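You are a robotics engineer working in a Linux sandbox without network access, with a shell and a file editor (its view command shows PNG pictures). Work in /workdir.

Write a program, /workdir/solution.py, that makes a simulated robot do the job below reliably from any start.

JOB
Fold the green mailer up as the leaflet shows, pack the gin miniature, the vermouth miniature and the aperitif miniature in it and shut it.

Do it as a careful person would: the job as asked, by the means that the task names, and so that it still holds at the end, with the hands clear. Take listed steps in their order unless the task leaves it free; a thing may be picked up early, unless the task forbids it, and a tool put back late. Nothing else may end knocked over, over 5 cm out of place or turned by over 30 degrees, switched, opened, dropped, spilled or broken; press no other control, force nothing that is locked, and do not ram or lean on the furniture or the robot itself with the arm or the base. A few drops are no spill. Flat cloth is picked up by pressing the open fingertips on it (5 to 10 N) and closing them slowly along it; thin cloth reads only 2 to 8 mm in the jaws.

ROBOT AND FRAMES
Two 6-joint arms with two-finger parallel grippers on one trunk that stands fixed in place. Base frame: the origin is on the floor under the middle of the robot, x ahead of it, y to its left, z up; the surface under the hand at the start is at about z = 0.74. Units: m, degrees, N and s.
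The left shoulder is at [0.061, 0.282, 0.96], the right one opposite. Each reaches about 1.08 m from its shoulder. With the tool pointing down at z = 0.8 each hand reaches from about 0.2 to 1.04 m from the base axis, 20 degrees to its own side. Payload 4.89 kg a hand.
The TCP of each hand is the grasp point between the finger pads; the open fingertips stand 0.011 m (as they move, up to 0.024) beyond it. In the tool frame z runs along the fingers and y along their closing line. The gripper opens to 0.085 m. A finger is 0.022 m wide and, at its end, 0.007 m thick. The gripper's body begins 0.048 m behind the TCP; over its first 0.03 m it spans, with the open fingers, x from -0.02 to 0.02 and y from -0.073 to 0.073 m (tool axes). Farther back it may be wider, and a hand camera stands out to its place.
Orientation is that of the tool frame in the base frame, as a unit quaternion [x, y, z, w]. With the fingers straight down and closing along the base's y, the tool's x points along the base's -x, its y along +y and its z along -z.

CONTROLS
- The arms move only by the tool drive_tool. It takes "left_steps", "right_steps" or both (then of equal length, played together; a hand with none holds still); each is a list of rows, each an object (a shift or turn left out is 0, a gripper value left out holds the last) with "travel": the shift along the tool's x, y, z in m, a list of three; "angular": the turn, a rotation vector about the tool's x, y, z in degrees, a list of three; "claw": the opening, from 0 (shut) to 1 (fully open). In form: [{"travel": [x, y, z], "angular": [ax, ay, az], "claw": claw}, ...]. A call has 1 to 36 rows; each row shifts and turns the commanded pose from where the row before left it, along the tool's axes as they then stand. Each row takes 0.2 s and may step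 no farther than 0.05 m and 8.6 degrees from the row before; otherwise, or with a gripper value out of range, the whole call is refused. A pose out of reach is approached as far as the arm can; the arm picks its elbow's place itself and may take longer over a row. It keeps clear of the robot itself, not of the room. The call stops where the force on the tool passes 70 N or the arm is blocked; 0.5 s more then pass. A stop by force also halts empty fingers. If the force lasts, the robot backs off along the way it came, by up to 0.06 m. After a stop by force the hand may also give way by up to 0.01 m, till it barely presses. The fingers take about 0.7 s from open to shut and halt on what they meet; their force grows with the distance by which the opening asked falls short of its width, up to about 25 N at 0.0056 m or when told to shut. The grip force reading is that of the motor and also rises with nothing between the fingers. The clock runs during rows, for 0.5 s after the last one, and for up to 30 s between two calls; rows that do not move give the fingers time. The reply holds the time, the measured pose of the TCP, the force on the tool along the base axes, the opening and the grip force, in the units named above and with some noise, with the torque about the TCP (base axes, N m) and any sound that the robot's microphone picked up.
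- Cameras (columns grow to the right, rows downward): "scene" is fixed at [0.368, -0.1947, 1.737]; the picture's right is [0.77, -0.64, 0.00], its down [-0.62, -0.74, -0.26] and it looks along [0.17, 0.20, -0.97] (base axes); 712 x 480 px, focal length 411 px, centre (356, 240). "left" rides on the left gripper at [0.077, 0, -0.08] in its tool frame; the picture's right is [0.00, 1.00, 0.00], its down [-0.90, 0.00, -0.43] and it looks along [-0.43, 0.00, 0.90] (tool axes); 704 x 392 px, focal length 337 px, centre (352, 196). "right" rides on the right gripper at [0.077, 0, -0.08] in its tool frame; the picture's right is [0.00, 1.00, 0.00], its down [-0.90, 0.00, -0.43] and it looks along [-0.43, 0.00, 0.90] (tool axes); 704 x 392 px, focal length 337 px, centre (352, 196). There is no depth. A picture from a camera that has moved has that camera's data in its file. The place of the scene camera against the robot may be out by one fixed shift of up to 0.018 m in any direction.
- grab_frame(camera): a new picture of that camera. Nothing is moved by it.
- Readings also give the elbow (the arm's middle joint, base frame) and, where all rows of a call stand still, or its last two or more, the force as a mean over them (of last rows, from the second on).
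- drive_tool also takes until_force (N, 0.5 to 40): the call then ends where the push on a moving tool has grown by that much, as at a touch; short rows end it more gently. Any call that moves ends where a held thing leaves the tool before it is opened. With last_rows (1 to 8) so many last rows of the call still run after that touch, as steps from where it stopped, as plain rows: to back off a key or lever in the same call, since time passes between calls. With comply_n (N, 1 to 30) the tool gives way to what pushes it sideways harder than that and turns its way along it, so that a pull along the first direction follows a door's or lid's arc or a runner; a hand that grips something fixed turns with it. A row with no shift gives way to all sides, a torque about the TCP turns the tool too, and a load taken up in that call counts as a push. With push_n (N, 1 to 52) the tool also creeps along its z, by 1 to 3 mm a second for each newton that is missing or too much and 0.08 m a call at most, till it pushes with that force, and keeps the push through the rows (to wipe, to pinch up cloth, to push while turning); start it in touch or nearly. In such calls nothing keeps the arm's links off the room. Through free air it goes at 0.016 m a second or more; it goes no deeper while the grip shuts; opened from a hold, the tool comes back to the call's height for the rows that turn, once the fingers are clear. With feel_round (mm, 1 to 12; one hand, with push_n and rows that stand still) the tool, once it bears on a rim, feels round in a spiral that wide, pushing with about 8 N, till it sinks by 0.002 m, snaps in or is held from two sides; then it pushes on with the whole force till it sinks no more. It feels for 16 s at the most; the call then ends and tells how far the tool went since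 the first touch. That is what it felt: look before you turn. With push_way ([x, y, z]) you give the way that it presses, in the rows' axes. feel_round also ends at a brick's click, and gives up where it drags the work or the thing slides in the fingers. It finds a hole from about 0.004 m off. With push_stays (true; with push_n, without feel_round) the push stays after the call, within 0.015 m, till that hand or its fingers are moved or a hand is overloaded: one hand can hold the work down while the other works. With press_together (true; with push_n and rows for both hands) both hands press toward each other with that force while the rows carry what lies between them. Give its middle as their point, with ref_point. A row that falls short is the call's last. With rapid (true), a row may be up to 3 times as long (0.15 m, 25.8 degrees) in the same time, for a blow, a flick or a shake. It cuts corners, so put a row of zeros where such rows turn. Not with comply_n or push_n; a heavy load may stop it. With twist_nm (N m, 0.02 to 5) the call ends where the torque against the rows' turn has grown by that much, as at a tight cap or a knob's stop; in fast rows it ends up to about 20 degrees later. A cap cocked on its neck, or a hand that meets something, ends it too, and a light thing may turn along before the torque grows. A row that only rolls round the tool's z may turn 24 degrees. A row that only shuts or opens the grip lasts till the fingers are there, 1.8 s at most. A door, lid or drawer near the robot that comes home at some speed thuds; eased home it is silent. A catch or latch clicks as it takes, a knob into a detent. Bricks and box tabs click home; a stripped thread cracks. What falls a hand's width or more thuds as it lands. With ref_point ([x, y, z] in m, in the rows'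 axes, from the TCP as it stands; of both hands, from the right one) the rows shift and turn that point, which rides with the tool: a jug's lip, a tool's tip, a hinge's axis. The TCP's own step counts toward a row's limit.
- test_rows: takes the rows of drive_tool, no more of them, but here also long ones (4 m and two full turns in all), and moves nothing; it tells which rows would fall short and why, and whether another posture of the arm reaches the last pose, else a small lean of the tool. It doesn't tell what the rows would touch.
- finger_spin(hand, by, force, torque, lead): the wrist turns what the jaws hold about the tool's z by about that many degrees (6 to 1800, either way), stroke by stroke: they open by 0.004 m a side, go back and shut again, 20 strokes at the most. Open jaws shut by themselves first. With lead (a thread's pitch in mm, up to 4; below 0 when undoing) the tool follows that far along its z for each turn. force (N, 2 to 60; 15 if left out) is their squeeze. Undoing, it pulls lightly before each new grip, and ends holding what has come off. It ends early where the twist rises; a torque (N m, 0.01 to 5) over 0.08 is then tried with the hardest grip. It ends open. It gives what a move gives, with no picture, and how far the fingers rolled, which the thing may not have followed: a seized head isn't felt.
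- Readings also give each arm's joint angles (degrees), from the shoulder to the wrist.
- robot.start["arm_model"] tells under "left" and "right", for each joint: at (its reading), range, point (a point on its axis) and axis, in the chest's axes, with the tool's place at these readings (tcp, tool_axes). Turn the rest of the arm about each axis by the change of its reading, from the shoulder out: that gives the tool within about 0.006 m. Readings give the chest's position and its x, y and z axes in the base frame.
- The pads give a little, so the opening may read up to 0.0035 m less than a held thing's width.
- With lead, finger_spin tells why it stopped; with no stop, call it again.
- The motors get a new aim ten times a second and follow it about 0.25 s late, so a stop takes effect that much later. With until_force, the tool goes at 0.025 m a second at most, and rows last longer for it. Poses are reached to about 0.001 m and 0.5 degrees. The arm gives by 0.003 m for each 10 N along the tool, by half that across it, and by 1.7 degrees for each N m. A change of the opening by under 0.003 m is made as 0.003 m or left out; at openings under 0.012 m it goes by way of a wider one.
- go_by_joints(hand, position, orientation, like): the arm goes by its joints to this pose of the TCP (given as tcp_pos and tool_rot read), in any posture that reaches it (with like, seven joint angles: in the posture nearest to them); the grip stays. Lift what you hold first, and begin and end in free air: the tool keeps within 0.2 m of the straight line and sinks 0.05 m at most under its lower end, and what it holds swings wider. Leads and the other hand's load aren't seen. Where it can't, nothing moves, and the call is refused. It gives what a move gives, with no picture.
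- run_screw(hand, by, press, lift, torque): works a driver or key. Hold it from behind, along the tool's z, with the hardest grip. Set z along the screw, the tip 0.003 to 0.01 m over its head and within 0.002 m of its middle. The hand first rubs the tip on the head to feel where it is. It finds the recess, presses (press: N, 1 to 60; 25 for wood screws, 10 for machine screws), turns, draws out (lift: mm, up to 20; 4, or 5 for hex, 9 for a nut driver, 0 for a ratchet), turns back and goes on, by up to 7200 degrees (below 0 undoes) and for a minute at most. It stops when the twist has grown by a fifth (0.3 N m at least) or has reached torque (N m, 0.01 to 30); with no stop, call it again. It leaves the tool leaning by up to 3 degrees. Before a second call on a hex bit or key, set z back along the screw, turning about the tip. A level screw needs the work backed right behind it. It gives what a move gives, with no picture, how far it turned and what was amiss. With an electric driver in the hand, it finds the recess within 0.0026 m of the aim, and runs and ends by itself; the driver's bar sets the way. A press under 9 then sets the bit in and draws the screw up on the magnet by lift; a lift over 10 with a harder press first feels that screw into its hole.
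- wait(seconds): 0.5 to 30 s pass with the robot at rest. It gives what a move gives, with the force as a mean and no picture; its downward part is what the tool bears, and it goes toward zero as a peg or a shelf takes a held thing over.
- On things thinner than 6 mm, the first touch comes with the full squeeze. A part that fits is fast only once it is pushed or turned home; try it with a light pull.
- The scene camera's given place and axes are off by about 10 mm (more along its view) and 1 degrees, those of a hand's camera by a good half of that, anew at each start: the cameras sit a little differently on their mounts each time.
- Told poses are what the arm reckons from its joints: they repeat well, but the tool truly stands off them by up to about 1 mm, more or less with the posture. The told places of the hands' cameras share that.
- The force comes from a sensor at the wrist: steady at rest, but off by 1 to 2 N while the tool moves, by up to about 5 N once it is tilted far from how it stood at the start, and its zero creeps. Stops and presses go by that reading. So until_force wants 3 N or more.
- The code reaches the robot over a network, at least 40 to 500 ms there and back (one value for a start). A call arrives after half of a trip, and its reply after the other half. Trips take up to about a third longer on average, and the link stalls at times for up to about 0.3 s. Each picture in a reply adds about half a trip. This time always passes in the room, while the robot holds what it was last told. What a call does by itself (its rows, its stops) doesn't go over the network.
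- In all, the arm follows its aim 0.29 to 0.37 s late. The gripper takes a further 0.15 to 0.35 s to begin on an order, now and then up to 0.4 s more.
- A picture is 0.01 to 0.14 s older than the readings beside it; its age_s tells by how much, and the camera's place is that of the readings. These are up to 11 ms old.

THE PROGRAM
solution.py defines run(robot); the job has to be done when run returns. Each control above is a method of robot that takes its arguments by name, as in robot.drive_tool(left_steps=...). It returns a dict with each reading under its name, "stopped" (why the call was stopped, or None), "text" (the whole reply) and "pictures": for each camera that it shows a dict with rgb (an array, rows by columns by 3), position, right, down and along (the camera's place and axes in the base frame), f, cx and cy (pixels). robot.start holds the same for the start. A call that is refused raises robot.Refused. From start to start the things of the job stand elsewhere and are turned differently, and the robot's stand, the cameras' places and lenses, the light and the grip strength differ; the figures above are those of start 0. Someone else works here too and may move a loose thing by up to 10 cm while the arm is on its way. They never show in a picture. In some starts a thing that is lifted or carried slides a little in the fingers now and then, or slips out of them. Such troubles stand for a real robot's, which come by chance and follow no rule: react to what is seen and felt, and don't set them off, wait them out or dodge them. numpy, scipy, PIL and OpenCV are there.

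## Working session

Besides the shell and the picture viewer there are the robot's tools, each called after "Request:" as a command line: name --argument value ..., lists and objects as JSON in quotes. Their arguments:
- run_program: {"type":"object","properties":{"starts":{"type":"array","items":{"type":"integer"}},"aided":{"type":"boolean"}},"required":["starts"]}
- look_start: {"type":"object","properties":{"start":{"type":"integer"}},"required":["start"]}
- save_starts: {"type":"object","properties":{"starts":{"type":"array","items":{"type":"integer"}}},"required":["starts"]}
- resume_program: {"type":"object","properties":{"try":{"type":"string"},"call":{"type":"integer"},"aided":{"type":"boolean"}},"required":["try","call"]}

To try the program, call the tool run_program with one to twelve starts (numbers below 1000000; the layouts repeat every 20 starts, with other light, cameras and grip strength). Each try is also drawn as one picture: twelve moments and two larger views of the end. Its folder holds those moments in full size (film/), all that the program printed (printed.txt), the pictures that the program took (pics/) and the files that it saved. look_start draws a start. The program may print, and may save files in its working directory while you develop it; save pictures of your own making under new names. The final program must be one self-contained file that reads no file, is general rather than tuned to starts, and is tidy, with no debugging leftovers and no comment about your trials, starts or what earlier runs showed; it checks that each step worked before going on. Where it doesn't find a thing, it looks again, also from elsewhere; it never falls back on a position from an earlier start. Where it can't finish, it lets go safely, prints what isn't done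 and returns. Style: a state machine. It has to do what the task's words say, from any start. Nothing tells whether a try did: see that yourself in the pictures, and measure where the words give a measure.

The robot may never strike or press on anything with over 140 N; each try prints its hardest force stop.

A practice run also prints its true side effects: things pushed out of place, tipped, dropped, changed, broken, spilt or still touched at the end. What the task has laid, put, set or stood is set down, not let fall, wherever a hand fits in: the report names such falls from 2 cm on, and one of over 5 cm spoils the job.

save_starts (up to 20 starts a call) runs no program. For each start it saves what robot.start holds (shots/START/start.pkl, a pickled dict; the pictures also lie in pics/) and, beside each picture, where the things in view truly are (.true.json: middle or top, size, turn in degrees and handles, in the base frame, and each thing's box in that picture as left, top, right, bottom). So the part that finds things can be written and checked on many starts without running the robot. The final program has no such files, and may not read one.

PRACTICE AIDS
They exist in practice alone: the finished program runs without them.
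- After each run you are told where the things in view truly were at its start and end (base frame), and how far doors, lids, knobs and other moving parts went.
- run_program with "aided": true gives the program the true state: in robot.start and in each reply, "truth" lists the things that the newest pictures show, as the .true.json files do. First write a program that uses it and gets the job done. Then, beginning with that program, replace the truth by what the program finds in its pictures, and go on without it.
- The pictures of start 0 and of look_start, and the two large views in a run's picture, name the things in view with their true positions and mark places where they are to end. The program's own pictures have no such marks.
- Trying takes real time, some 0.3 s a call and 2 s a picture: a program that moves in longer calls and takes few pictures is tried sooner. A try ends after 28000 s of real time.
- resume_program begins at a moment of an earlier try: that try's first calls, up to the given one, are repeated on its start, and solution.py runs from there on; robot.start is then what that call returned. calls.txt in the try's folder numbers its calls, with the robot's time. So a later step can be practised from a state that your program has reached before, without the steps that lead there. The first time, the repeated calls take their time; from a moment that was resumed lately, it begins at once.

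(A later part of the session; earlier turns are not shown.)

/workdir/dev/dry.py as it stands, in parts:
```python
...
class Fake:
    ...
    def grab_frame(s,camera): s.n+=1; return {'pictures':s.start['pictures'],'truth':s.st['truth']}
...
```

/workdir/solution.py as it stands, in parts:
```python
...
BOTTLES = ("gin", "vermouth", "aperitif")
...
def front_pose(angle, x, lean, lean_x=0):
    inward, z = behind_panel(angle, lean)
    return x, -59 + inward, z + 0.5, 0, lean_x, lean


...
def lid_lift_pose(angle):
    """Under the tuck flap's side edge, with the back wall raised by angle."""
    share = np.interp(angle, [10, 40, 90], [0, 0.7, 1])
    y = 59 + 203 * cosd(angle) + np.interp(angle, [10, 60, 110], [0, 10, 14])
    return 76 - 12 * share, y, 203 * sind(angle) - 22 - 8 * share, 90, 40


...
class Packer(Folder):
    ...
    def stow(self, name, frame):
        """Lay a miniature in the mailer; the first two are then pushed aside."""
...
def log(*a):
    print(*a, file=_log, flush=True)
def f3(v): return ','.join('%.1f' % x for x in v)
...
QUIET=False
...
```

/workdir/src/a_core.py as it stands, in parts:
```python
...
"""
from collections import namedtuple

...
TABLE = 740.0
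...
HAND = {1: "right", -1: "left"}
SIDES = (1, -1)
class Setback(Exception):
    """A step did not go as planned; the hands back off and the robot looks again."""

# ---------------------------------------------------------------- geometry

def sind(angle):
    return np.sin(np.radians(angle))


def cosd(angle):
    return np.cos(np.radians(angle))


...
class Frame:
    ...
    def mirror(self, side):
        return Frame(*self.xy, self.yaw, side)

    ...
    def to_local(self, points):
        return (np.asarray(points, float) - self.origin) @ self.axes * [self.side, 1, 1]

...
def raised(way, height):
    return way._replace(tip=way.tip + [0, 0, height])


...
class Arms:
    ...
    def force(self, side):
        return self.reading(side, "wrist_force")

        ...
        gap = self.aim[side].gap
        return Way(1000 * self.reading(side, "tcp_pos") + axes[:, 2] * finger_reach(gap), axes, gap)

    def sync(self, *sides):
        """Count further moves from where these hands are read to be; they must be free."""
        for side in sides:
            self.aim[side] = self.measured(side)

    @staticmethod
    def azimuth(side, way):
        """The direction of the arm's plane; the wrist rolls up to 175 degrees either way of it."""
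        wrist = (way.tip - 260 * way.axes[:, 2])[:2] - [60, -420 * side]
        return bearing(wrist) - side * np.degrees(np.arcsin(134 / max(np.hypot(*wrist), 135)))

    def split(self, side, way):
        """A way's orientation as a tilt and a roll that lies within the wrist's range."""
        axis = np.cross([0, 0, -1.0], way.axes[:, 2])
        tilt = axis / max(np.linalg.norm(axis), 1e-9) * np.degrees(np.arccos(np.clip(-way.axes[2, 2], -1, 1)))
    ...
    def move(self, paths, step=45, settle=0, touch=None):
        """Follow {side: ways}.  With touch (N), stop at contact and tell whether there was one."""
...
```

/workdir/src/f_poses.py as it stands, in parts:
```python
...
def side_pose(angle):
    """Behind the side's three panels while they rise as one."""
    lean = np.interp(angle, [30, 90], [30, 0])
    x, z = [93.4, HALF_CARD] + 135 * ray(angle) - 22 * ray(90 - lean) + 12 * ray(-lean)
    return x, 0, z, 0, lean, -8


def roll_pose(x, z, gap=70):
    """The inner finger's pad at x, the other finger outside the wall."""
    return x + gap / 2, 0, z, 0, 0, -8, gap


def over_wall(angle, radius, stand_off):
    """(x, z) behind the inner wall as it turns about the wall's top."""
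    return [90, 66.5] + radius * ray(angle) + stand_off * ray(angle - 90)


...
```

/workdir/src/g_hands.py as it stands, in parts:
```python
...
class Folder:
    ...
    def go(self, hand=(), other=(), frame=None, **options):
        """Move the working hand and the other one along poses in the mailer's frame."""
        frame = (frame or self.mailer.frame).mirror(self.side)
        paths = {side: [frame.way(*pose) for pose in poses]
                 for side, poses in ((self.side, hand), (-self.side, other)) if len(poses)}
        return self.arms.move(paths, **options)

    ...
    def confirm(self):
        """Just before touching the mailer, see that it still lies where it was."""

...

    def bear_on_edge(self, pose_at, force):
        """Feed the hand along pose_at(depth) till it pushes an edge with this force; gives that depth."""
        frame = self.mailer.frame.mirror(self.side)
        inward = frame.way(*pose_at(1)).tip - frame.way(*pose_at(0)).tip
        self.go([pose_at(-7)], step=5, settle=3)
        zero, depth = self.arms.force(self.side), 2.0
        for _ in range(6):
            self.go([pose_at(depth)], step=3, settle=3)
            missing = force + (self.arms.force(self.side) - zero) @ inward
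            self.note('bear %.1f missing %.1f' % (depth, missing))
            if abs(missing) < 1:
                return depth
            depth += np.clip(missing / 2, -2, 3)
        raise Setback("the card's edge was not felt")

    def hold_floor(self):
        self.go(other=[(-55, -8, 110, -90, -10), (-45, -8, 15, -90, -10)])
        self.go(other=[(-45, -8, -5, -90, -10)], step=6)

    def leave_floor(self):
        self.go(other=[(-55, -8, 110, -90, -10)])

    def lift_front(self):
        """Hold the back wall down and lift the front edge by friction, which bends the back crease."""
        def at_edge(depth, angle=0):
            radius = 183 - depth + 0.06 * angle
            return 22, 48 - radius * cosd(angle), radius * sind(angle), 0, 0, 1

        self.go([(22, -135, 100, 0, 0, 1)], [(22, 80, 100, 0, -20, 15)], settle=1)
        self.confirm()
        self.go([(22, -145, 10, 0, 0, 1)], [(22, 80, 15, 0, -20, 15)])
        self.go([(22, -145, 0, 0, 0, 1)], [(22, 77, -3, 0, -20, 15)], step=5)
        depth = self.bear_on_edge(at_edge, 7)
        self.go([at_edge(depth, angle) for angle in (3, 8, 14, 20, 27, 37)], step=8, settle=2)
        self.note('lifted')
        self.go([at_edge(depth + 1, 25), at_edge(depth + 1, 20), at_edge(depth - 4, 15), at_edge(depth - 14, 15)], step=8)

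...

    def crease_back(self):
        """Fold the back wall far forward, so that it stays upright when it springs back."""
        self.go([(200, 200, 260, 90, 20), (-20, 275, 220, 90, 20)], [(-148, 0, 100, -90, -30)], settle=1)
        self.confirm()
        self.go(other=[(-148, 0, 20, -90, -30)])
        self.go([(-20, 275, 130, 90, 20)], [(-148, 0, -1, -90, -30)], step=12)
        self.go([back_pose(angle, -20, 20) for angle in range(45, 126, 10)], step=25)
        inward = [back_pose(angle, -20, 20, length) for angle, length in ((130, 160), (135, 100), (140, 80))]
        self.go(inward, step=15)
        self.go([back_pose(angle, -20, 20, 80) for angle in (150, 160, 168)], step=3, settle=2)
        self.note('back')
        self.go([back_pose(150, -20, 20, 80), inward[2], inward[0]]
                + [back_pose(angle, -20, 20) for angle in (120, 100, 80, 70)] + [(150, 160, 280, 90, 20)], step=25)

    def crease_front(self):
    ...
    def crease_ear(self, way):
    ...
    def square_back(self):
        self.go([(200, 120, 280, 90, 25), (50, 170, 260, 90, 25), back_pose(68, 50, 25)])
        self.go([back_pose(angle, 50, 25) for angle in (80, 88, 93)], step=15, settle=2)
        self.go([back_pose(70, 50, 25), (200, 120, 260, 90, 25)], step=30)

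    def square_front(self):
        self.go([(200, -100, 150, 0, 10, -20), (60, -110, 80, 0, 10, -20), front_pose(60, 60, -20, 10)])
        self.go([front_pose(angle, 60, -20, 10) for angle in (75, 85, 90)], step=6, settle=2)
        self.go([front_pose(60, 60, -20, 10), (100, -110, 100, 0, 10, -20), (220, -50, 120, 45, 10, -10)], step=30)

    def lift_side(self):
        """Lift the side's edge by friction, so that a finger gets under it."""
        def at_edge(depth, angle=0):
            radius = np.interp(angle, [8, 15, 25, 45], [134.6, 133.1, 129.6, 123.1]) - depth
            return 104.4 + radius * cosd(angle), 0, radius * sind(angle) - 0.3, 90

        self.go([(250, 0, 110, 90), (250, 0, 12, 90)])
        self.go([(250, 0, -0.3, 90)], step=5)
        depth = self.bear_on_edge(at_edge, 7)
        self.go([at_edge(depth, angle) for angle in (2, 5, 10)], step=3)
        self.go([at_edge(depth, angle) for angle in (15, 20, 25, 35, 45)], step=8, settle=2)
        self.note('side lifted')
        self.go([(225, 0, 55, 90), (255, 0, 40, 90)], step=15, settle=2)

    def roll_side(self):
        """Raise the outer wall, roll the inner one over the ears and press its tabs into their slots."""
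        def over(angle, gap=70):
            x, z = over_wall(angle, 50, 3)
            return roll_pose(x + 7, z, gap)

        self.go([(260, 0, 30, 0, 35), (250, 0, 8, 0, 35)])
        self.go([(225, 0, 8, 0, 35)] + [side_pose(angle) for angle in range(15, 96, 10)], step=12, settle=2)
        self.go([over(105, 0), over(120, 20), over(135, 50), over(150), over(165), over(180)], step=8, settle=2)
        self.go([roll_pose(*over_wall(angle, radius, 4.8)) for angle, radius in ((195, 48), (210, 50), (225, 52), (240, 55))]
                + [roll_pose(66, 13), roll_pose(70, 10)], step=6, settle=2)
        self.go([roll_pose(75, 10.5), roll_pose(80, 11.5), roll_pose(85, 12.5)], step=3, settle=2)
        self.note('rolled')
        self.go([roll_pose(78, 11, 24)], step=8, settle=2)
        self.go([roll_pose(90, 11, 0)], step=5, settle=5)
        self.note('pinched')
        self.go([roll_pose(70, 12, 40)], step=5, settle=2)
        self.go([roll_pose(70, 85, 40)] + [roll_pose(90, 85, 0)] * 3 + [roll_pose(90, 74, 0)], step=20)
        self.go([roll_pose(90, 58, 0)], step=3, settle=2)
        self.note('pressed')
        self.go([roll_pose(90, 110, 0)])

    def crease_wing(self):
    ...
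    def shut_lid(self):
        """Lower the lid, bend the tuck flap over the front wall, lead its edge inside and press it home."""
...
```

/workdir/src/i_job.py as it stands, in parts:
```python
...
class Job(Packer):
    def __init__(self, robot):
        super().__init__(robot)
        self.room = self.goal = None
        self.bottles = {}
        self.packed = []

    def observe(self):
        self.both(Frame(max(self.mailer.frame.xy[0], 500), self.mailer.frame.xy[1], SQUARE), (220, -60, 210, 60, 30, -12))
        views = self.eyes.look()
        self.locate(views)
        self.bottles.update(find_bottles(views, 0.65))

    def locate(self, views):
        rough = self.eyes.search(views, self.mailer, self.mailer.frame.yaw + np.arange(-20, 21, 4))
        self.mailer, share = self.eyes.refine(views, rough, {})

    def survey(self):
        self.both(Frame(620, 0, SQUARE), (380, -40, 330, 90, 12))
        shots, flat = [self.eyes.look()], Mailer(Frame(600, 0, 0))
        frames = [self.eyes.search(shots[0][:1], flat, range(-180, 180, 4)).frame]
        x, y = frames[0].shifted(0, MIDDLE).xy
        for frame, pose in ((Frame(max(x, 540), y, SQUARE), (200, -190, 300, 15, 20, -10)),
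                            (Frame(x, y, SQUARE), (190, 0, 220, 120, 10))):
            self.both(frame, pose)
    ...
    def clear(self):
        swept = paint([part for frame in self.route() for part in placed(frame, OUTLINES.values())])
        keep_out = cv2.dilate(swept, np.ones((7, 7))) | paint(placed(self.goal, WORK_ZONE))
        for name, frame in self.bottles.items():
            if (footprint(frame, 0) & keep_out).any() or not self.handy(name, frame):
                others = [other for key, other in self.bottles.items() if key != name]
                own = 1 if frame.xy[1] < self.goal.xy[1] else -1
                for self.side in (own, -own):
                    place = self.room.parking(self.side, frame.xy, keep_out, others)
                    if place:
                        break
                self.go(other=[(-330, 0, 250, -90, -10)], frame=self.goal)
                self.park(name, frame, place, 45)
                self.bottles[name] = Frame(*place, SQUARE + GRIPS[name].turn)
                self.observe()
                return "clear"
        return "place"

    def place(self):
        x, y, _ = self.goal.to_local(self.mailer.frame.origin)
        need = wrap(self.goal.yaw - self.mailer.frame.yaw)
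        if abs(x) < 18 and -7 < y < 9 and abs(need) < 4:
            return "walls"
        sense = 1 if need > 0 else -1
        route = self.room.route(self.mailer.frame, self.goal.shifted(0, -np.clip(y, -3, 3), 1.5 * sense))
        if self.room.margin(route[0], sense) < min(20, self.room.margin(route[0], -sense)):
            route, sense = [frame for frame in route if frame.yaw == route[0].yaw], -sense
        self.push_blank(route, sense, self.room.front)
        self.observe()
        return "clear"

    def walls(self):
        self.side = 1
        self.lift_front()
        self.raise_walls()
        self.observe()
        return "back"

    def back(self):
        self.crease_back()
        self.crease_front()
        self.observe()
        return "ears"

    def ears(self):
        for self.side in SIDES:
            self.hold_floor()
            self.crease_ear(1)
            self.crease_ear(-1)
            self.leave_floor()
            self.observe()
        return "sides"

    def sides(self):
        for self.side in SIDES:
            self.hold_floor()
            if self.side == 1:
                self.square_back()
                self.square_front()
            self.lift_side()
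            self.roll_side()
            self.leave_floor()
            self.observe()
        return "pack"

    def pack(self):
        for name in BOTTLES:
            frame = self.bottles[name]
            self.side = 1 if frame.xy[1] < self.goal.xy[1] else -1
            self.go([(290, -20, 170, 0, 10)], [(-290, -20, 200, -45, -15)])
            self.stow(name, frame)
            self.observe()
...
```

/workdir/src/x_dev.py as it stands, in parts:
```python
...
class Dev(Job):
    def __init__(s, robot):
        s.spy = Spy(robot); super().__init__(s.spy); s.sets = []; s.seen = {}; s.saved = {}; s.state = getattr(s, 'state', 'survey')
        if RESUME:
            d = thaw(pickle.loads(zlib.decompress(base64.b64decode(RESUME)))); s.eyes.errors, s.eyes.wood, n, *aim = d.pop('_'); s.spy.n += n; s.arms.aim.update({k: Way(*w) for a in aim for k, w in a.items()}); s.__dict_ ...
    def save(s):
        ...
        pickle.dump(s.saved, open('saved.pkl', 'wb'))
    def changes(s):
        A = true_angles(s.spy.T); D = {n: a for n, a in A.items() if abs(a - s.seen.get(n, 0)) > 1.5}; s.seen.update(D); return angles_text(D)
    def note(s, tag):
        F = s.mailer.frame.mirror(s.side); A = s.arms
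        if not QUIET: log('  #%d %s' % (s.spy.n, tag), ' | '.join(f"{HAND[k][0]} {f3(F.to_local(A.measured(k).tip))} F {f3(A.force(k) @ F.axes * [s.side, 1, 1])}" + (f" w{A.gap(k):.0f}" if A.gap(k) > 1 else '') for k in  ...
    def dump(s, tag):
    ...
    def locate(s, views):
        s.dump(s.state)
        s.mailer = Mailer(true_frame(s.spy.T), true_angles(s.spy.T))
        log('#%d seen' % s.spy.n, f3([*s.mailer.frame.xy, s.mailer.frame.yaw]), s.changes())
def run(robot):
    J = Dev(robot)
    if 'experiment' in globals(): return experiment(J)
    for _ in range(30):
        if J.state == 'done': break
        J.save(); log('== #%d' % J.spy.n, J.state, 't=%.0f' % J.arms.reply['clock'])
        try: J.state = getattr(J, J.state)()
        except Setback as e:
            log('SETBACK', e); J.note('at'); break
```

```bash
cd /workdir && python3 - <<'E'
def sub(f,a,b):
    s=open(f).read(); assert s.count(a)==1,(f,a,s.count(a)); open(f,'w').write(s.replace(a,b))
def cut(f,a,b,new):
    s=open(f).read(); i=s.index(a); j=s.index(b,i); open(f,'w').write(s[:i]+new+s[j:])
G='src/g_hands.py'
cut(G,'    def bear_on_edge','    def hold_floor','''    def lift_edge(self, pose_at, force, angles):
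        """Bear on the card's edge and lift it by friction along pose_at(depth, angle); gives the depth."""
        arms, frame = self.arms, self.mailer.frame.mirror(self.side)
        inward = frame.way(*pose_at(1, 0)).tip - frame.way(*pose_at(0, 0)).tip
        self.go([pose_at(-9, 2)], step=8, settle=3)
        zero = arms.force(self.side)
        self.go([pose_at(-9, -0.8)], step=3, settle=3)
        arms.level(self.side, (arms.force(self.side) - zero)[2])
        depth = 0.5
        while True:
            self.go([pose_at(depth, 0)], step=3, settle=3)
            push = arms.force(self.side) - zero
            missing = force + push @ inward + 0.7 * max(push[2], 0)  # less the table's friction
            self.note('bear %.1f missing %.1f' % (depth, missing))
            if missing < 0.7:
                break
            depth += np.clip(missing / 2.2, 0.6, 2.5)
            if depth > 12:
                raise Setback("the card's edge was not felt")
        for stage, step in (((3, 7), 3), (angles, 6)):
            self.go([pose_at(depth, angle) for angle in stage], step=step, settle=3)
            self.note('lifted %.1f' % np.linalg.norm(arms.force(self.side) - zero))
            if np.linalg.norm(arms.force(self.side) - zero) < 1.3:
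                raise Setback("the card's edge slipped off the finger")
        return depth

''')
cut(G,'    def lift_front','    def crease_back','''    def hold_back(self):
        self.go([(22, -135, 100, 0, 0, 1)], [(22, 80, 100, 0, -20, 15)], settle=1)
        self.confirm()
        self.go([(22, -160, 12, 0, 0, 1)], [(22, 80, 15, 0, -20, 15)], step=25)
        self.go(other=[(22, 77, -4, 0, -20, 15)], step=5)

    def lift_front(self, force):
        """Lift the front edge, which sets the back crease: the front then stays off the table."""
        def at_edge(depth, angle):
            radius = 183 - depth + 0.06 * angle
            return 22, 48 - radius * cosd(angle), radius * sind(angle) - 0.2, 0, 0, 1

        depth = self.lift_edge(at_edge, force, (14, 20, 27, 37))
        self.go([at_edge(depth + 1, 25), at_edge(depth + 1, 20), at_edge(depth - 4, 15), at_edge(depth - 14, 15)], step=8)

    def raise_front(self):
        """From under the lifted front, press the floor flat and raise the front wall."""
        self.go([(22, -150, 12, 0, 0, -35), (22, -112, 12, 0, 0, -35)], step=10)
        self.go(other=[(22, 80, 30, 0, -20, 15), (0, 0, 35, -90, -30), (0, 0, 0, -90, -30)], step=8, settle=2)
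        self.note('floor down')
        self.go([front_pose(angle, 22, np.clip(angle - 115, -35, 0)) for angle in range(30, 101, 10)], step=10, settle=2)
        self.go([front_pose(angle, 22, -35) for angle in (80, 60, 45)] + [(32, -135, 80, 0, 0, -35)], step=15)
        self.note('front')

    def raise_back(self):
        """Raise the back wall and the lid from under the tuck flap."""
        self.go([(200, -50, 150, 45, 30), (200, 230, 100, 90, 40), (120, 259, 30, 90, 40)])
        self.go([(110, 259, 14, 90, 40), lid_lift_pose(10)], step=10)
        self.go([lid_lift_pose(angle) for angle in (15, 20, 30, 40, 50, 60, 70, 80, 92)], step=20, settle=2)
        self.go([lid_lift_pose(angle) for angle in (70, 50, 35)] + [(150, 240, 130, 90, 40)], step=25)
        self.go([(220, 100, 220, 90, 30)], [(-20, -15, 100, -90, -30)])

''')
cut(G,'    def lift_side','    def roll_side','''    def lift_side(self, force):
        """Lift the side's edge, so that a finger gets under it."""
        def at_edge(depth, angle):
            radius = np.interp(angle, [8, 15, 25, 45], [134.6, 133.1, 129.6, 123.1]) - depth
            return 104.4 + radius * cosd(angle), 0, radius * sind(angle) - 0.2, 90

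        self.go([(250, 0, 110, 90), (250, 0, 12, 90)])
        self.lift_edge(at_edge, force, (15, 20, 25, 35, 45))
        self.go([(225, 0, 55, 90), (255, 0, 40, 90)], step=15, settle=2)
        self.note('left')

''')
sub('src/a_core.py','''    @staticmethod
    def azimuth''','''    def level(self, side, force):
        """Count heights from the table that this hand presses with force."""
        if force > 1:
            tip = self.aim[side].tip
            self.aim[side] = self.aim[side]._replace(tip=np.array([*tip[:2], TABLE - force / 2.7]))

    @staticmethod
    def azimuth''')
sub('src/a_core.py','''# ---------------------------------------------------------------- geometry''','''class Defeat(Exception):
    """A step has failed too often."""


# ---------------------------------------------------------------- geometry''')
sub('src/a_core.py','from collections import namedtuple','from collections import Counter, namedtuple')
I='src/i_job.py'
sub(I,'''        self.packed = []
''','''        self.packed = []
        self.attempts = Counter()

    def attempt(self, step, limit=4):
        """Count a go at this step; gives the number of earlier ones."""
        self.attempts[step] += 1
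        if self.attempts[step] > limit:
            raise Defeat(f"could not {step}")
        return self.attempts[step] - 1

    def back_off(self):
        """Draw both hands back along their fingers and up."""
        paths = {}
        for side in SIDES:
            way = self.arms.aim[side]
            way = way._replace(tip=way.tip - way.axes[:, 2] * np.clip(TABLE + 130 - way.tip[2], 0, 70))
            paths[side] = [way, raised(way, max(TABLE + 150 - way.tip[2], 0))]
        self.arms.move(paths, step=15)
''')
s=open(I).read(); s=s[:s.index('    def walls')]+'''    def walls(self):
        if min(self.mailer["front"], self.mailer["back"]) > 25:
            return "back"
        earlier = self.attempt("raise the front and back walls", 8)
        self.side = SIDES[earlier // 2 % 2]
        self.hold_back()
        if self.mailer["back"] < 6:
            self.lift_front((7, 5.5, 8)[earlier % 3])
        self.raise_front()
        self.raise_back()
        self.observe()
        return "walls"

    def back(self):
        if min(self.mailer["front"], self.mailer["back"]) > 70:
            return "ears"
        self.attempt("stand the front and back walls upright")
        self.side = 1
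        self.crease_back()
        self.crease_front()
        self.observe()
        return "back"

    def ears(self):
        for self.side in SIDES:
            ways = [way for way, ear in ((1, "back ear"), (-1, "front ear")) if self.mailer[ear, self.side] < 65]
            if ways:
                self.attempt(f"fold the {HAND[self.side]} ears in")
                self.hold_floor()
                for way in ways:
                    self.crease_ear(way)
                self.leave_floor()
                self.observe()
                return "ears"
        return "square"

    def square(self):
        self.side = 1
        self.attempt("square the walls")
        self.hold_floor()
        self.square_back()
        self.square_front()
        self.leave_floor()
        self.observe()
        return "sides"

    def sides(self):
        for self.side in SIDES:
            outer, top, inner = (self.mailer[name, self.side] for name in ("outer", "top", "inner"))
            if abs(outer - 90) > 8 or top + inner < 165:
                earlier = self.attempt(f"roll the {HAND[self.side]} side in", 8)
                self.hold_floor()
                if 135 * sind(outer) + 65 * sind(top + inner) < 20:
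                    self.lift_side((5.5, 4.5, 6.5)[earlier % 3])
                self.roll_side()
                self.leave_floor()
                self.observe()
                return "sides"
        return "pack"

    def pack(self):
        for name in BOTTLES:
            if name not in self.packed:
                self.attempt(f"pack the {name} miniature")
                frame = self.bottles[name]
                self.side = 1 if frame.xy[1] < self.goal.xy[1] else -1
                self.go([(290, -20, 170, 0, 10)], [(-290, -20, 200, -45, -15)])
                self.stow(name, frame)
                self.packed.append(name)
                self.observe()
                return "pack"
        return "wings"

    def wings(self):
        for self.side in SIDES:
            if self.mailer["wing", self.side] < 86:
                self.attempt(f"fold the {HAND[self.side]} wing in")
                self.crease_wing()
                self.observe()
                return "wings"
        return "lid"

    def lid(self):
        if self.mailer["lid"] > 84 and self.mailer["tuck"] > 75:
            return "done"
        self.attempt("shut the lid", 1)
        self.side = 1
        self.shut_lid()
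        self.observe()
        return "lid"
'''
s=s.replace('''                others = [''','''                self.attempt(f"move the {name} miniature out of the way")
                others = [''').replace('''        sense = 1 if need''','''        self.attempt("lay the blank square", 12)
        sense = 1 if need''')
open(I,'w').write(s)
s=open('src/x_dev.py').read(); s=s[:s.index('    for _ in range(30)')]+'''    while J.state != 'done':
        J.save(); log('== #%d' % J.spy.n, J.state, 't=%.0f' % J.arms.reply['clock']) if not QUIET else 0; J.arms.heard = ''
        try: J.state = getattr(J, J.state)()
        except Setback as e:
            log('SETBACK in', J.state, e); J.note('at', 1)
            if J.state in ('pack', 'clear', 'lid'): break
            J.back_off(); J.observe()
        except Defeat as e: log('DEFEAT', e); break
    log('END', J.state, 't=%.0f' % J.arms.reply['clock'])
'''
s=s.replace("def note(s, tag):","def note(s, tag, force=0):").replace("if not QUIET: log('  #","if force or not QUIET: log('  #")
s=s.replace("log('#%d seen' % s.spy.n,","log('#%d %s' % (s.spy.n, s.state),").replace("f3([*s.mailer.frame.xy, s.mailer.frame.yaw]), s.changes())","'%.0f,%.0f,%.0f' % (*s.mailer.frame.xy, s.mailer.frame.yaw), s.changes(), s.arms.heard)")
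open('src/x_dev.py','w').write(s)
E
dev/mk 051_start0 71; sed -i 's/^        if RESUME:/        if RESUME:/' solution.py
```

```text
(no output)
```

Request:
resume_program --try "051_start0" --call 71 --aided true

```text
start 0: the program crashed; ended at 566 s after 172 calls; force stops 2, the hardest at 86 N; side effects: none; picture: runs/054_start0/film.png
truly, at the start (base frame, m): green mailer middle [0.614, -0.12, 0.742], turned -14.0 degrees; gin miniature middle [0.52, 0.189, 0.75], turned -7.0 degrees; green mailer inside top [0.615, -0.116, 0.743], turned -14.0 degrees; vermouth miniature middle [0.805, 0.244, 0.75], turned -55.0 degrees; aperitif miniature middle [0.56, -0.345, 0.75], turned 149.0 degrees; green mailer tuck flap middle [0.679, 0.14, 0.742], turned to 0.0 degrees (shut 90.0, open 0.0); green mailer front wall middle [0.592, -0.208, 0.742], turned to -0.0 degrees (shut 90.0, open 0.0); green mailer right front ear middle [0.705, -0.235, 0.742], turned to -0.0 degrees (shut 90.0, open 0.0); copper tray middle [0.645, 0.495, 0.751], turned -90.0 degrees; green mailer left front ear middle [0.48, -0.179, 0.742], turned to -0.0 degrees (shut 90.0, open 0.0); green mailer lid middle [0.658, 0.056, 0.742], turned to 0.0 degrees (shut 90.0, open 0.0); green mailer left lid wing middle [0.555, 0.082, 0.742], turned to 0.0 degrees (shut 90.0, open 0.0); green mailer right outer wall middle [0.737, -0.15, 0.742], turned to -0.0 degrees (shut 90.0, open 0.0); green mailer right lid wing middle [0.761, 0.031, 0.742], turned to -0.0 degrees (shut 90.0, open 0.0); green mailer right wall top middle [0.771, -0.159, 0.742], turned to -0.0 degrees (shut 90.0, open 0.0); green mailer left outer wall middle [0.492, -0.089, 0.742], turned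 to -0.1 degrees (shut 90.0, open 0.0)
truly, at the end (base frame, m): green mailer middle [0.476, -0.971, 0.8], turned 106.0 degrees; gin miniature middle [0.692, 0.308, 0.75], turned 90.0 degrees; green mailer inside top [0.475, -0.972, 0.796], turned 106.0 degrees; vermouth miniature middle [0.836, 0.299, 0.75], turned 90.0 degrees; aperitif miniature middle [0.557, -0.356, 0.75], turned -91.0 degrees; green mailer front wall middle [0.453, -0.978, 0.867], turned to 82.2 degrees (shut 90.0, open 0.0); green mailer right front ear middle [0.423, -0.89, 0.841], turned to 85.0 degrees (shut 90.0, open 0.0); green mailer right inner wall middle [0.385, -0.891, 0.808], turned to 71.8 degrees (shut 90.0, open 0.0); green mailer right outer wall middle [0.421, -0.869, 0.803], turned to 52.5 degrees (shut 90.0, open 0.0); green mailer right wall top middle [0.388, -0.858, 0.806], turned to 39.8 degrees (shut 90.0, open 0.0); green mailer left outer wall middle [0.51, -1.093, 0.8], turned to 0.4 degrees (shut 90.0, open 0.0); green mailer right back ear middle [0.415, -0.892, 0.768], turned to 82.8 degrees (shut 90.0, open 0.0); green mailer back wall middle [0.438, -0.982, 0.742], turned to 83.4 degrees (shut 90.0, open 0.0); green mailer lid middle [0.352, -1.006, 0.742], turned to 0.3 degrees (shut 90.0, open 0.0); green mailer left back ear middle [0.471, -1.093, 0.743], turned to 2.6 degrees (shut 90.0, open 0.0); green mailer left lid wing middle [0.38, -1.108, 0.742], turned to -0.2 degrees (shut 90.0, open 0.0)
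truly, parts that move: green mailer tuck flap turns from 90 (shut) to 0 (open) degrees: 0 at the start, -1 to 2 on the way, -0.9 at the end; green mailer front wall turns from 90 (shut) to 0 (open) degrees: -0 at the start, -0 to 149 on the way, 82.2 at the end; green mailer right front ear turns from 90 (shut) to 0 (open) degrees: -0 at the start, -25.5 to 162.6 on the way, 85 at the end; green mailer left front ear turns from 90 (shut) to 0 (open) degrees: -0 at the start, -25.5 to 161.7 on the way, 76.1 at the end; green mailer lid turns from 90 (shut) to 0 (open) degrees: 0 at the start, -1.5 to 12.1 on the way, 0.3 at the end; green mailer left lid wing turns from 90 (shut) to 0 (open) degrees: 0 at the start, -0.6 to 0.1 on the way, -0.2 at the end; green mailer right outer wall turns from 90 (shut) to 0 (open) degrees: -0 at the start, -0 to 90.7 on the way, 52.5 at the end; green mailer right lid wing turns from 90 (shut) to 0 (open) degrees: -0 at the start, -0 to 0.1 on the way, 0.1 at the end
Traceback (most recent call last):
  File "solution.py", line 1308, in run
    try: J.state = getattr(J, J.state)()
                   ~~~~~~~~~~~~~~~~~~~^^
  File "solution.py", line 1198, in sides
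    self.hold_floor()
    ~~~~~~~~~~~~~~~^^
  File "solution.py", line 789, in hold_floor
    self.go(other=[(-55, -8, 110, -90, -10), (-45, -8, 15, -90, -10)])
    ~~~~~~~^^^^^^^^^^^^^^^^^^^^^^^^^^^^^^^^^^^^^^^^^^^^^^^^^^^^^^^^^^^
  File "solution.py", line 751, in go
    return self.arms.move(paths, **options)
           ~~~~~~~~~~~~~~^^^^^^^^^^^^^^^^^^
  File "solution.py", line 191, in move
    raise Setback(stopped or next(line for line in self.reply["text"].splitlines() if "out of reach" in line))
<run_path>.Setback: stopped in row 36 (right hand): the held thing left the tool; the commanded pose is now the measured one

During handling of the above exception, another exception occurred:

Traceback (most recent call last):
  File "solution.py", line 1312, in run
    J.back_off(); J.observe()
                  ~~~~~~~~~^^
  File "solution.py", line 1080, in observe
    self.both(Frame(max(self.mailer.frame.xy[0], 500), self.mailer.frame.xy[1], SQUARE), (220, -60, 210, 60, 30, -12))
    ~~~~~~~~~^^^^^^^^^^^^^^^^^^^^^^^^^^^^^^^^^^^^^^^^^^^^^^^^^^^^^^^^^^^^^^^^^^^^^^^^^^^^^^^^^^^^^^^^^^^^^^^^^^^^^^^^^
  File "solution.py", line 754, in both
    self.arms.move({side: [frame.mirror(side).way(*pose) for pose in poses] for side in SIDES}, settle=1)
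    ~~~~~~~~~~~~~~^^^^^^^^^^^^^^^^^^^^^^^^^^^^^^^^^^^^^^^^^^^^^^^^^^^^^^^^^^^^^^^^^^^^^^^^^^^^^^^^^^^^^^^
  File "solution.py", line 191, in move
    raise Setback(stopped or next(line for line in self.reply["text"].splitlines() if "out of reach" in line))
<run_path>.Setback: left hand out of reach, approached as far as the arm can: row 20 (row 20: joint 3 at its end (1 is at the shoulder); short by 0.004 m and 0.0 degrees)
```

```bash
cd /workdir && dev/L
```

```text
== #72 walls t=130
  #78 bear 0.5 missing -12.4 r 22.3,-143.9,-2.2 F -0.5,-20.6,0.0 | l 23.7,78.7,5.4 F -1.8,-2.7,19.7  
  #79 lifted 1.7 r 22.0,-134.9,21.7 F 0.6,-0.6,-1.5 | l 23.7,78.7,5.4 F -1.8,-3.7,20.3  
  #80 lifted 0.9 r 22.4,-101.2,110.6 F 1.0,-0.9,-0.8 | l 23.7,78.7,5.4 F -1.8,-3.5,20.5  
SETBACK in walls the card's edge slipped off the finger
  #80 at r 22.4,-101.2,110.6 F 1.0,-0.9,-0.8 | l 23.7,78.7,5.4 F -1.8,-3.5,20.5  
#85 walls 578,1,-90  
== #85 walls t=158
  #91 bear 0.5 missing -16.7 r 22.5,-144.2,-2.5 F -0.1,-24.1,0.4 | l 24.0,78.9,5.3 F -2.3,-2.5,19.2  
  #92 lifted 1.2 r 22.4,-134.5,21.9 F 1.3,-0.8,-1.3 | l 23.9,78.9,5.3 F -2.3,-3.8,20.2  
SETBACK in walls the card's edge slipped off the finger
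  #92 at r 22.4,-134.5,21.9 F 1.3,-0.8,-1.3 | l 23.9,78.9,5.3 F -2.3,-3.8,20.2  
#97 walls 579,2,-90  
== #97 walls t=181
  #103 bear 0.5 missing 4.5 l 19.7,-135.3,-0.0 F -1.3,-4.5,-0.1 | r 21.9,78.1,5.4 F -2.5,-3.6,19.4  
  #104 bear 2.6 missing 2.5 l 19.8,-135.0,-0.0 F 0.1,-7.4,1.1 | r 21.9,78.3,5.4 F -2.2,-2.3,19.0  
  #105 bear 3.7 missing 1.2 l 19.8,-134.0,-0.1 F 0.4,-10.7,4.0 | r 22.2,79.1,5.4 F -3.4,0.3,18.8  
  #106 bear 4.3 missing 0.9 l 19.8,-134.0,-0.1 F 0.3,-10.8,3.7 | r 22.2,79.2,5.4 F -3.3,0.3,18.7  
  #107 bear 4.9 missing -0.8 l 19.9,-133.5,-0.1 F 0.0,-10.9,1.4 | r 22.2,79.6,5.4 F -2.9,1.3,18.5  
  #108 lifted 7.5 l 20.2,-132.0,20.5 F 0.7,-7.9,-0.5 | r 22.5,80.4,5.4 F -2.7,2.9,18.2 B=6 F=2 
  #109 lifted 6.7 l 19.9,-98.1,107.5 F 0.5,-6.4,2.0 | r 22.5,81.0,5.5 F -2.3,4.0,18.0 B=33 F=8 lO=2 
  #112 floor down l 20.1,-112.4,10.8 F 1.9,-2.3,-0.6 | r 1.0,0.9,7.8 F -1.8,-1.9,17.7 B=11 F=26 
  #114 front l 29.9,-135.0,79.4 F 1.3,0.7,-0.5 | r 0.7,1.2,7.8 F -1.6,-1.1,17.7 F=45 
#123 walls 586,2,-92 B=37 lO=0 
== #123 walls t=246
== #123 back t=246
  #129 back r -20.6,17.7,32.3 F 3.7,4.1,30.4 | l -146.0,1.1,7.6 F 0.5,-4.4,22.4 B=148 L=2 T=2 lBE=-25 rBE=-25 
  #133 front r -26.3,-23.4,26.8 F 5.5,-16.2,31.3 | l -146.4,2.6,7.5 F -0.4,0.5,20.7 B=79 F=149 lBE=-10 lFE=-26 rFE=-26 
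#139 back 591,3,-90 F=81 lFE=-10 rFE=-10 
== #139 back t=292
== #139 ears t=292
  #143 ear r 49.4,36.4,14.2 F 0.5,-0.7,-1.2 | l -43.1,-8.0,4.1 F -2.1,-5.0,23.4 B=73 rBE=158 
  #146 ear r 50.8,-35.4,12.5 F 1.0,-0.0,-0.4 | l -42.9,-7.4,4.1 F -1.6,-4.0,23.2 B=70 F=75 rBE=83 rFE=163 
#152 ears 592,3,-90 rFE=85 
== #152 ears t=332
  #156 ear l 48.9,36.6,14.9 F 1.2,-0.5,0.0 | r -44.9,-8.2,3.9 F -2.4,-5.7,22.6 B=72 lBE=158 
  #159 ear l 49.9,-34.4,12.1 F 0.5,0.4,-0.1 | r -44.9,-7.9,4.1 F -1.9,-4.6,22.2 lBE=83 lFE=162 
#165 ears 592,3,-90 lFE=84 
== #165 ears t=373
== #165 square t=373
#178 square 593,3,-90 B=81 F=82 
== #178 sides t=403
  #184 bear 0.5 missing 2.4 r 239.5,-0.7,-0.4 F 4.8,-0.7,1.7 | l -43.2,-7.7,3.9 F -2.1,-5.5,22.3  
  #185 bear 1.6 missing -0.4 r 239.5,-0.7,-0.3 F 7.8,-1.2,2.0 | l -43.2,-7.7,3.9 F -2.2,-5.4,22.3  
  #186 lifted 6.1 r 238.3,-0.8,15.0 F 6.4,0.3,-0.2 | l -43.2,-7.6,3.9 F -2.5,-6.0,22.7 rI=4 rO=3 rT=4 
  #187 lifted 1.7 r 190.4,-1.6,86.0 F 2.0,-1.1,-0.6 | l -43.2,-7.4,3.9 F -2.4,-6.3,23.1 rI=14 rO=18 rT=40 
  #188 left r 255.0,-1.0,39.9 F 0.1,-0.8,-0.2 | l -43.2,-7.4,3.9 F -2.5,-6.0,23.3 rI=1 rO=3 rT=17 
  #193 rolled r 116.2,-1.5,12.2 F -11.0,-0.3,-0.9 w72 | l -42.1,-6.5,4.2 F 1.8,-3.0,22.3 rBE=90 rFE=89 rI=111 rO=90 rT=60 
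SETBACK in sides stopped in row 4 (left hand): the force on the tool passed its limit at 70 N (the readings are from after the stop); the commanded pose is now the measured one
  #194 at r 105.1,-1.2,9.3 F 0.1,-0.6,-1.1 w24 | l -41.5,-6.2,4.8 F 0.4,-0.5,0.1 rT=55 
#199 sides 454,-174,-26 L=-2 lFE=76 rI=121 rT=59 
== #199 sides t=455
  #205 bear 0.5 missing 5.6 l 239.8,0.6,0.1 F 0.3,0.4,-0.6 | r -47.2,-7.7,6.1 F 1.4,-3.8,28.9 w9 B=83 rI=110 rT=71 
  #206 bear 3.0 missing 5.8 l 237.0,0.8,0.1 F 0.1,-0.0,-0.9 | r -47.3,-7.5,5.8 F 1.9,-4.1,29.6 w9 rT=72 
  #207 bear 5.5 missing 5.8 l 234.0,1.0,0.3 F 0.2,0.0,-0.2 | r -47.3,-7.5,5.6 F 1.4,-3.6,28.2 w9 rI=106 
  #208 bear 8.0 missing 5.6 l 231.5,0.5,0.1 F 0.2,0.2,-1.2 | r -47.3,-7.4,5.4 F 0.8,-3.2,27.1 w9 rT=75 
  #209 bear 10.5 missing 5.1 l 228.9,0.7,0.5 F 0.7,0.3,-0.7 | r -47.0,-7.4,5.2 F 2.0,-3.6,29.5 w9 F=83 rI=104 
SETBACK in sides the card's edge was not felt
  #209 at l 228.9,0.7,0.5 F 0.7,0.3,-0.7 | r -47.0,-7.4,5.2 F 2.0,-3.6,29.5 w9  
#214 sides 362,-350,-25 lBE=-4 lO=-39 lT=-3 
== #214 sides t=485
SETBACK in sides left hand out of reach, approached as far as the arm can: row 9 (row 9: the arm would meet the other arm; short by 0.044 m and 5.0 degrees)
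  #217 at l 221.0,79.4,129.7 F -0.0,0.4,-0.5 | r -46.0,-7.2,2.3 F 4.7,5.6,20.1 w16 L=1 T=-1 lO=3 rI=111 rT=69 
#222 sides 375,-508,-26 lBE=-7 lI=-2 lO=-3 lT=-76 rI=113 rT=67 
== #222 sides t=502
SETBACK in sides left hand out of reach, approached as far as the arm can: row 6 (row 6: the arm would meet the other arm; short by 0.033 m and 4.0 degrees)
  #226 at l 180.9,177.2,157.1 F 0.2,-0.1,-0.4 | r -47.5,-10.5,3.9 F 6.6,-3.4,62.7 w9 lBE=-9 lI=1 lO=3 rI=107 rT=74 
#232 sides 369,-672,-26 rI=110 rT=70 
== #232 sides t=530
SETBACK in sides stopped in row 4 (right hand): the force on the tool passed its limit at 86 N (the readings are from after the stop); the commanded pose is now the measured one
  #234 at l 101.9,376.5,208.1 F -2.0,-0.5,-1.2 | r -65.8,27.1,110.7 F -4.1,4.9,0.8 w39 lO=-2 rI=122 
#240 sides 344,-847,-30 rI=118 rT=62 
== #240 sides t=551
SETBACK in sides stopped in row 36 (right hand): the held thing left the tool; the commanded pose is now the measured one
  #241 at l 116.6,390.2,212.0 F 0.3,-0.4,0.8 | r -38.9,-12.2,117.5 F 0.9,-1.4,0.8 lBE=3 lO=0 rFE=85 rI=72 rO=52 rT=40 
```

```bash
cd /workdir && grep -n "claw" dev/base1.py | cut -c1-220; awk '/^def side/,/^def [a-r]/' dev/st1_ok.py | cut -c1-230 | head -50; grep -h -i "rolled\|pinch\|press" runs/03[0-8]*/log.txt | head -8 | cut -c1-200
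```

```text
13:def tipext(claw):
14:    dy=claw*42.6-5.7
23:        s.r=robot; s.last=robot.start if 'left_tcp_pos' in robot.start else {**robot.start,**robot.wait(seconds=0.5)}; s.p={}; s.R={}; s.claw={}; s.n=0; s.seen={}
24:        for h in H: s.sync(h); s.claw[h]=float(np.clip(s.last[h+'_gripper_width']/0.085,0,1))
32:        return s.B.T@(p+R[:,2]*tipext(s.claw[h])-s.c)
41:                cl=w[2] if len(w)>2 else s.claw[h]
49:                    rows[h].append({'travel':(s.R[h].T@d/n/1000).tolist(),'angular':np.degrees(rv/n).tolist(),'claw':cl})
51:                s.p[h]=s.p[h]+d; s.claw[h]=cl
def side_lift(G,sg):
    w,h=SIDE[sg]
    G.go(**{w:[mir(sg,[250,0,110],90,0,0,0),mir(sg,[250,0,12],90,0,0)]})
    G.go(**{w:[mir(sg,[250,0,-0.3],90,0,0)]},step=5,settle=2); G.show()
    def arc(a): 
        r=np.interp(a,[0,8,15,25,45],[130.5,130.5,129,125.5,119]); return mir(sg,[93.4+11+r*cosd(a),0,-0.3+r*sind(a)],90,0,0)
    G.go(**{w:[arc(0)]},step=3,settle=2); G.show('pre',w)
    G.go(**{w:[arc(a) for a in (2,5,10)]},step=3,settle=2); G.show('',w); G.truth()
    G.go(**{w:[arc(a) for a in (15,20,25)]},step=8,settle=2); G.show('',w); G.truth()
    G.go(**{w:[arc(a) for a in (35,45)]},step=8,settle=2); G.show('',w); G.truth()
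    G.go(**{w:[mir(sg,[225,0,55],90,0,0),mir(sg,[255,0,40],90,0,0)]},step=15,settle=2); G.shot(w)
def side_roll(G,sg):
    w,h=SIDE[sg]; LY=-8; T=np.array([90,66.5])
    def P(a):
        lean=np.interp(a,[30,90],[30,0]); E=np.array([93.4,1.5])+135*np.array([cosd(a),sind(a)])
        c=E-22*np.array([sind(lean),cosd(lean)])+12*np.array([cosd(lean),-sind(lean)])
        return mir(sg,[c[0],0,c[1]],0,lean,LY,0)
    G.go(**{w:[mir(sg,[260,0,30],0,35,0),mir(sg,[250,0,8],0,35,0)]})
    G.go(**{w:[mir(sg,[225,0,8],0,35,0)]+[P(a) for a in range(15,96,10)]},step=12,settle=2); G.show('up',w); G.truth()
    def S(x,z,op=70): return mir(sg,[x+op/2,0,z],0,0,LY,op/85.2)
    def Q(al,op=70,r=50):
        c=T+r*np.array([cosd(al),sind(al)])+3*np.array([sind(al),-cosd(al)])
        return S(c[0]+7,c[1],op)
    G.go(**{w:[Q(105,0),Q(120,20),Q(135,50),Q(150,70),Q(165),Q(180)]},step=8,settle=2); G.show('',w); G.truth()
    def A(al,r):
        c=T+r*np.array([cosd(al),sind(al)])+4.8*np.array([sind(al),-cosd(al)]); return S(*c)
    G.go(**{w:[A(195,48),A(210,50),A(225,52),A(240,55),S(66,13),S(70,10)]},step=6,settle=2); G.show('',w); G.truth()
    G.go(**{w:[S(75,10.5),S(80,11.5),S(85,12.5)]},step=3,settle=2); G.show(''); G.truth()
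    G.go(**{w:[S(78,11,24)]},step=8,settle=2); G.show('',w); G.truth()
    G.go(**{w:[S(90,11,0)]},step=5,settle=5); G.show('pinch',w); G.truth()
    G.go(**{w:[S(70,12,40)]},step=5,settle=2); G.show('open',w); G.truth()
    G.go(**{w:[S(70,85,40),S(90,85,0),S(90,85,0),S(90,85,0),S(90,74,0)]},step=20); G.truth()
    G.go(**{w:[S(90,58,0)]},step=3,settle=2); G.show('press',w); G.truth()
    G.go(**{w:[S(90,110,0)],h:[mir(sg,[-55,-8,110],-90,-10,0,0)]})
    park(G,'side')
def wrap(a): return (a+180)%360-180
def psi(R): return np.degrees(np.arctan2(-R[1,0],-R[0,0]))
pinch t=346.5 l -93.9,-3.5,4.1 e -3.9,-3.5,-6.9 F -6.2,-2.1,5.3 w9
press t=353.7 l -89.8,-3.4,67.0 e 0.2,-3.4,9.0 F -0.8,-5.9,41.3 w0
press t=547.6 l -10.3,-41.8,89.1 e -0.3,0.2,25.1 F -11.1,-3.3,57.0 w0 | r 8.5,69.8,35.5 e -1.5,-1.2,0.5 F 2.0,2.6,-2.4 w0
press t=538.2 l -10.9,-43.4,68.8 e -0.9,-1.4,6.8 F -1.2,-2.2,14.1 w0 | r 9.1,70.1,34.3 e -0.9,-0.9,-0.7 F 1.5,0.7,-1.6 w0
press t=549.4 l -148.9,-120.5,128.5 e 0.0,0.0,0.0 F 0.3,0.1,0.1 w0 | r 39.6,-24.6,74.1 e 0.0,0.0,0.0 F 1.2,-0.1,2.5 w0
press t=550.5 l -151.9,-120.5,128.5 e 0.0,0.0,0.0 F 0.4,0.5,-0.3 w0 | r 40.3,-25.2,69.3 e 0.0,0.0,0.0 F 0.6,-0.5,2.8 w0
```

```bash
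cd /workdir && for f in $(grep -l "pinch" runs/0[123]*/log.txt | tail -3); do echo == $f; grep -B9 -A7 "^pinch" $f | cut -c1-130 | tail -36; done
```

```text
== runs/026_start9/log.txt
200 t=255.6 r 69.2,-0.3,55.4 e -0.4,-0.3,0.8 F 0.3,0.4,2.3 w53
 T: [0.2 0.8 1. ] -77 0 BW=84 RIW=20 RWT=87
220 t=257.7 r 72.6,-0.4,40.2 e -0.5,-0.4,0.8 F -0.5,0.4,2.5 w46
 T: [0.2 0.8 1. ] -77 0 FW=84 RIW=37 RWT=91
240 t=259.8 r 78.4,-0.9,28.1 e -0.5,-0.9,0.7 F -0.8,0.5,2.1 w35
 T: [0.2 0.8 1. ] -77 0 BW=85 RIW=55 RWT=92
260 t=261.9 r 84.6,-0.2,24.6 e -1.9,-0.2,4.5 F -4.0,-1.1,9.2 w22
 T: [0.2 0.8 1. ] -77 0 RIW=71 ROW=89
[3 ] T: [0.2 0.8 1. ] -77 0 
pinch t=264.2 r 86.4,-0.0,25.2 e -3.6,-0.0,5.2 F -7.6,-0.7,10.7 w19
 T: [0.2 0.8 1. ] -77 0 RIW=86 RWT=82
open t=267.4 r 89.0,-0.3,20.9 e -1.0,-0.3,0.9 F -1.3,0.3,0.4 w35
 T: [0.4 1.8 1. ] -77 0 RBE=89 RFE=89 RIW=89 RWT=74
[4 side] T: [109.3 -77.8 222. ] -73 63 BW=83 FW=83 LIW=1 L=-1 RIW=96
== end of side t=271.8
== runs/029_start9/log.txt
 t=266.7 l -47.6,-7.8,3.6 e -0.1,0.0,8.5 F 6.3,-0.5,19.8 w0 | r 88.7,0.1,9.6 e 0.7,0.1,0.6 F -0.3,-0.4,-0.3 w40
 T: [0.  0.8 1. ] -77 0 BW=84 FW=84 LBE=85 LFE=84 RBE=89 RFE=89 RIW=96 ROW=89 RWT=67
 t=268.4 l -47.6,-7.7,3.6 e -0.1,0.1,8.5 F 6.0,-0.7,20.2 w0 | r 88.5,0.1,9.0 e 0.5,0.1,-0.0 F -0.4,-0.9,-0.3 w22
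 T: [0.  0.8 1. ] -77 0 RIW=97 RWT=74
pinch t=270.9 l -48.8,-7.7,3.5 e -1.3,0.2,8.4 F 3.0,-0.8,20.3 w0 | r 89.6,-0.1,9.8 e 1.6,-0.1,0.8 F 3.0,0.4,1.0 w9
 T: [-1.  1.  1.] -77 0 RIW=110 ROW=90 RWT=70
pinch t=273.5 l -48.9,-7.7,3.5 e -1.4,0.1,8.4 F 2.8,-0.9,20.2 w0 | r 89.5,-0.1,9.8 e 1.5,-0.1,0.8 F 2.7,0.3,1.4 w9
 T: [-1.  1.  1.] -77 0 
up t=275.4 l -49.2,-7.5,3.7 e -1.7,0.3,8.6 F 1.7,-1.0,21.4 w0 | r 88.7,0.1,10.8 e 0.7,0.1,-1.2 F 2.6,-1.4,-4.4 w9
 T: [-1.  1.  2.] -77 0 
open t=277.5 l -49.3,-7.5,3.5 e -1.8,0.3,8.4 F 2.1,-0.6,20.5 w0 | r 87.6,-0.5,9.7 e -0.4,-0.5,0.7 F -0.1,-0.1,0.1 w50
 T: [-1.  1.  1.] -77 0 RIW=108 RWT=72
[1 ] T: [-1.  1.  1.] -77 0 
== runs/031_start9/log.txt
 T: [0.2 1.  1. ] -77 0 LFE=86 LIW=15 LOW=55 LWT=60
 t=335.7 l -83.5,-2.4,62.6 e -1.5,-2.4,-6.9 F 0.4,0.6,5.2 w71
 T: [0.2 1.  1. ] -76 0 LBE=88 LFE=88 LIW=25 LOW=77 LWT=84
 t=339.6 l -104.3,-2.6,6.9 e 0.7,-2.6,-3.1 F 8.3,-1.7,11.5 w70
 T: [-0.7  1.2  1. ] -77 0 LBE=89 LFE=89 LIW=98 LOW=89 LWT=66
 t=341.9 l -117.4,-2.9,7.3 e 2.6,-2.9,-5.2 F 16.0,-0.2,6.1 w72 | r 42.8,-6.4,4.6 e -2.2,1.6,9.6 F -4.9,-2.4,20.0 w0
 T: [-4.9  1.1  1. ] -77 0 LIW=99 LWT=73
 t=343.8 l -92.1,-3.4,2.8 e -2.1,-3.4,-8.2 F -1.4,0.4,2.5 w25
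 T: [-4.9  1.1  1. ] -77 0 LIW=105 LWT=70
pinch t=346.5 l -93.9,-3.5,4.1 e -3.9,-3.5,-6.9 F -6.2,-2.1,5.3 w9
 T: [-3.9  0.9  1. ] -77 0 LIW=110 LOW=90
open t=349.1 l -92.2,-3.3,3.5 e -2.2,-3.3,-8.5 F -1.2,0.2,2.6 w40
 T: [-3.9  0.9  1. ] -77 0 LIW=109
   > heard: click, click
 T: [-3.9  0.9  1. ] -77 0 FW=89 LIW=98 LWT=81
press t=353.7 l -89.8,-3.4,67.0 e 0.2,-3.4,9.0 F -0.8,-5.9,41.3 w0
 T: [-3.9  0.9  1. ] -77 0 LIW=86 LWT=94
```

```bash
cd /workdir && cat > /tmp/e1.py <<'E'
def experiment(J):
    A=J.arms
    def N(t): J.spy.grab_frame(camera='scene'); J.note(t+' '+f3(J.mailer.frame.mirror(J.side).to_local(1000*np.array(J.spy.T['green mailer']['centre']))[:2])); A.heard=''
    def over(angle, gap=70):
        x, z = over_wall(angle, 50, 3)
        return roll_pose(x + 7, z, gap)
    for J.side in SIDES:
        global QUIET
        QUIET=True; J.hold_floor(); J.lift_side(5.5); QUIET=False; N('lifted')
        J.go([(260, 0, 30, 0, 35), (250, 0, 8, 0, 35)])
        J.go([(225, 0, 8, 0, 35)] + [side_pose(angle) for angle in range(15, 96, 10)], step=12, settle=2); N('up')
        J.go([over(105, 0), over(120, 20), over(135, 50), over(150), over(165), over(180)], step=8, settle=2); N('over')
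        J.go([roll_pose(*over_wall(angle, radius, 4.8)) for angle, radius in ((195, 48), (210, 50), (225, 52), (240, 55))], step=6, settle=2); N('240')
        J.go([roll_pose(66, 13), roll_pose(68, 10)], step=6, settle=2); N('68')
        J.go([roll_pose(68, 10, g) for g in (62,54,46,40)], step=3, settle=2); N('40')
        J.go([roll_pose(77, 11, 24)], step=3, settle=3); N('24')
        J.go([roll_pose(89, 12, 0)], step=5, settle=5); N('pinch')
        for z in (10,8,6): J.go([roll_pose(89, z, 0)], step=3, settle=2); N('z%d'%z)
        J.go([roll_pose(70, 12, 40)], step=5, settle=2); N('open')
        J.go([roll_pose(70, 85, 40)] + [roll_pose(90, 85, 0)] * 3 + [roll_pose(90, 74, 0)], step=20)
        for z in (66,63,60,58): J.go([roll_pose(90, z, 0)], step=3, settle=2); N('press')
        J.go([roll_pose(90, 110, 0)]); J.leave_floor(); J.observe()
E
dev/mk -e /tmp/e1.py 054_start0 178
```

```text
(no output)
```

```bash
cd /workdir && sed -n '175,180p' runs/054_start0/calls.txt; tail -2 runs/054_start0/calls.txt
```

```text
175 403.3 s drive_tool
176 403.4 s grab_frame
177 403.5 s grab_frame
178 403.6 s grab_frame
179 407.3 s drive_tool
180 408.8 s drive_tool
242 561.6 s drive_tool
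243 566.3 s drive_tool
```

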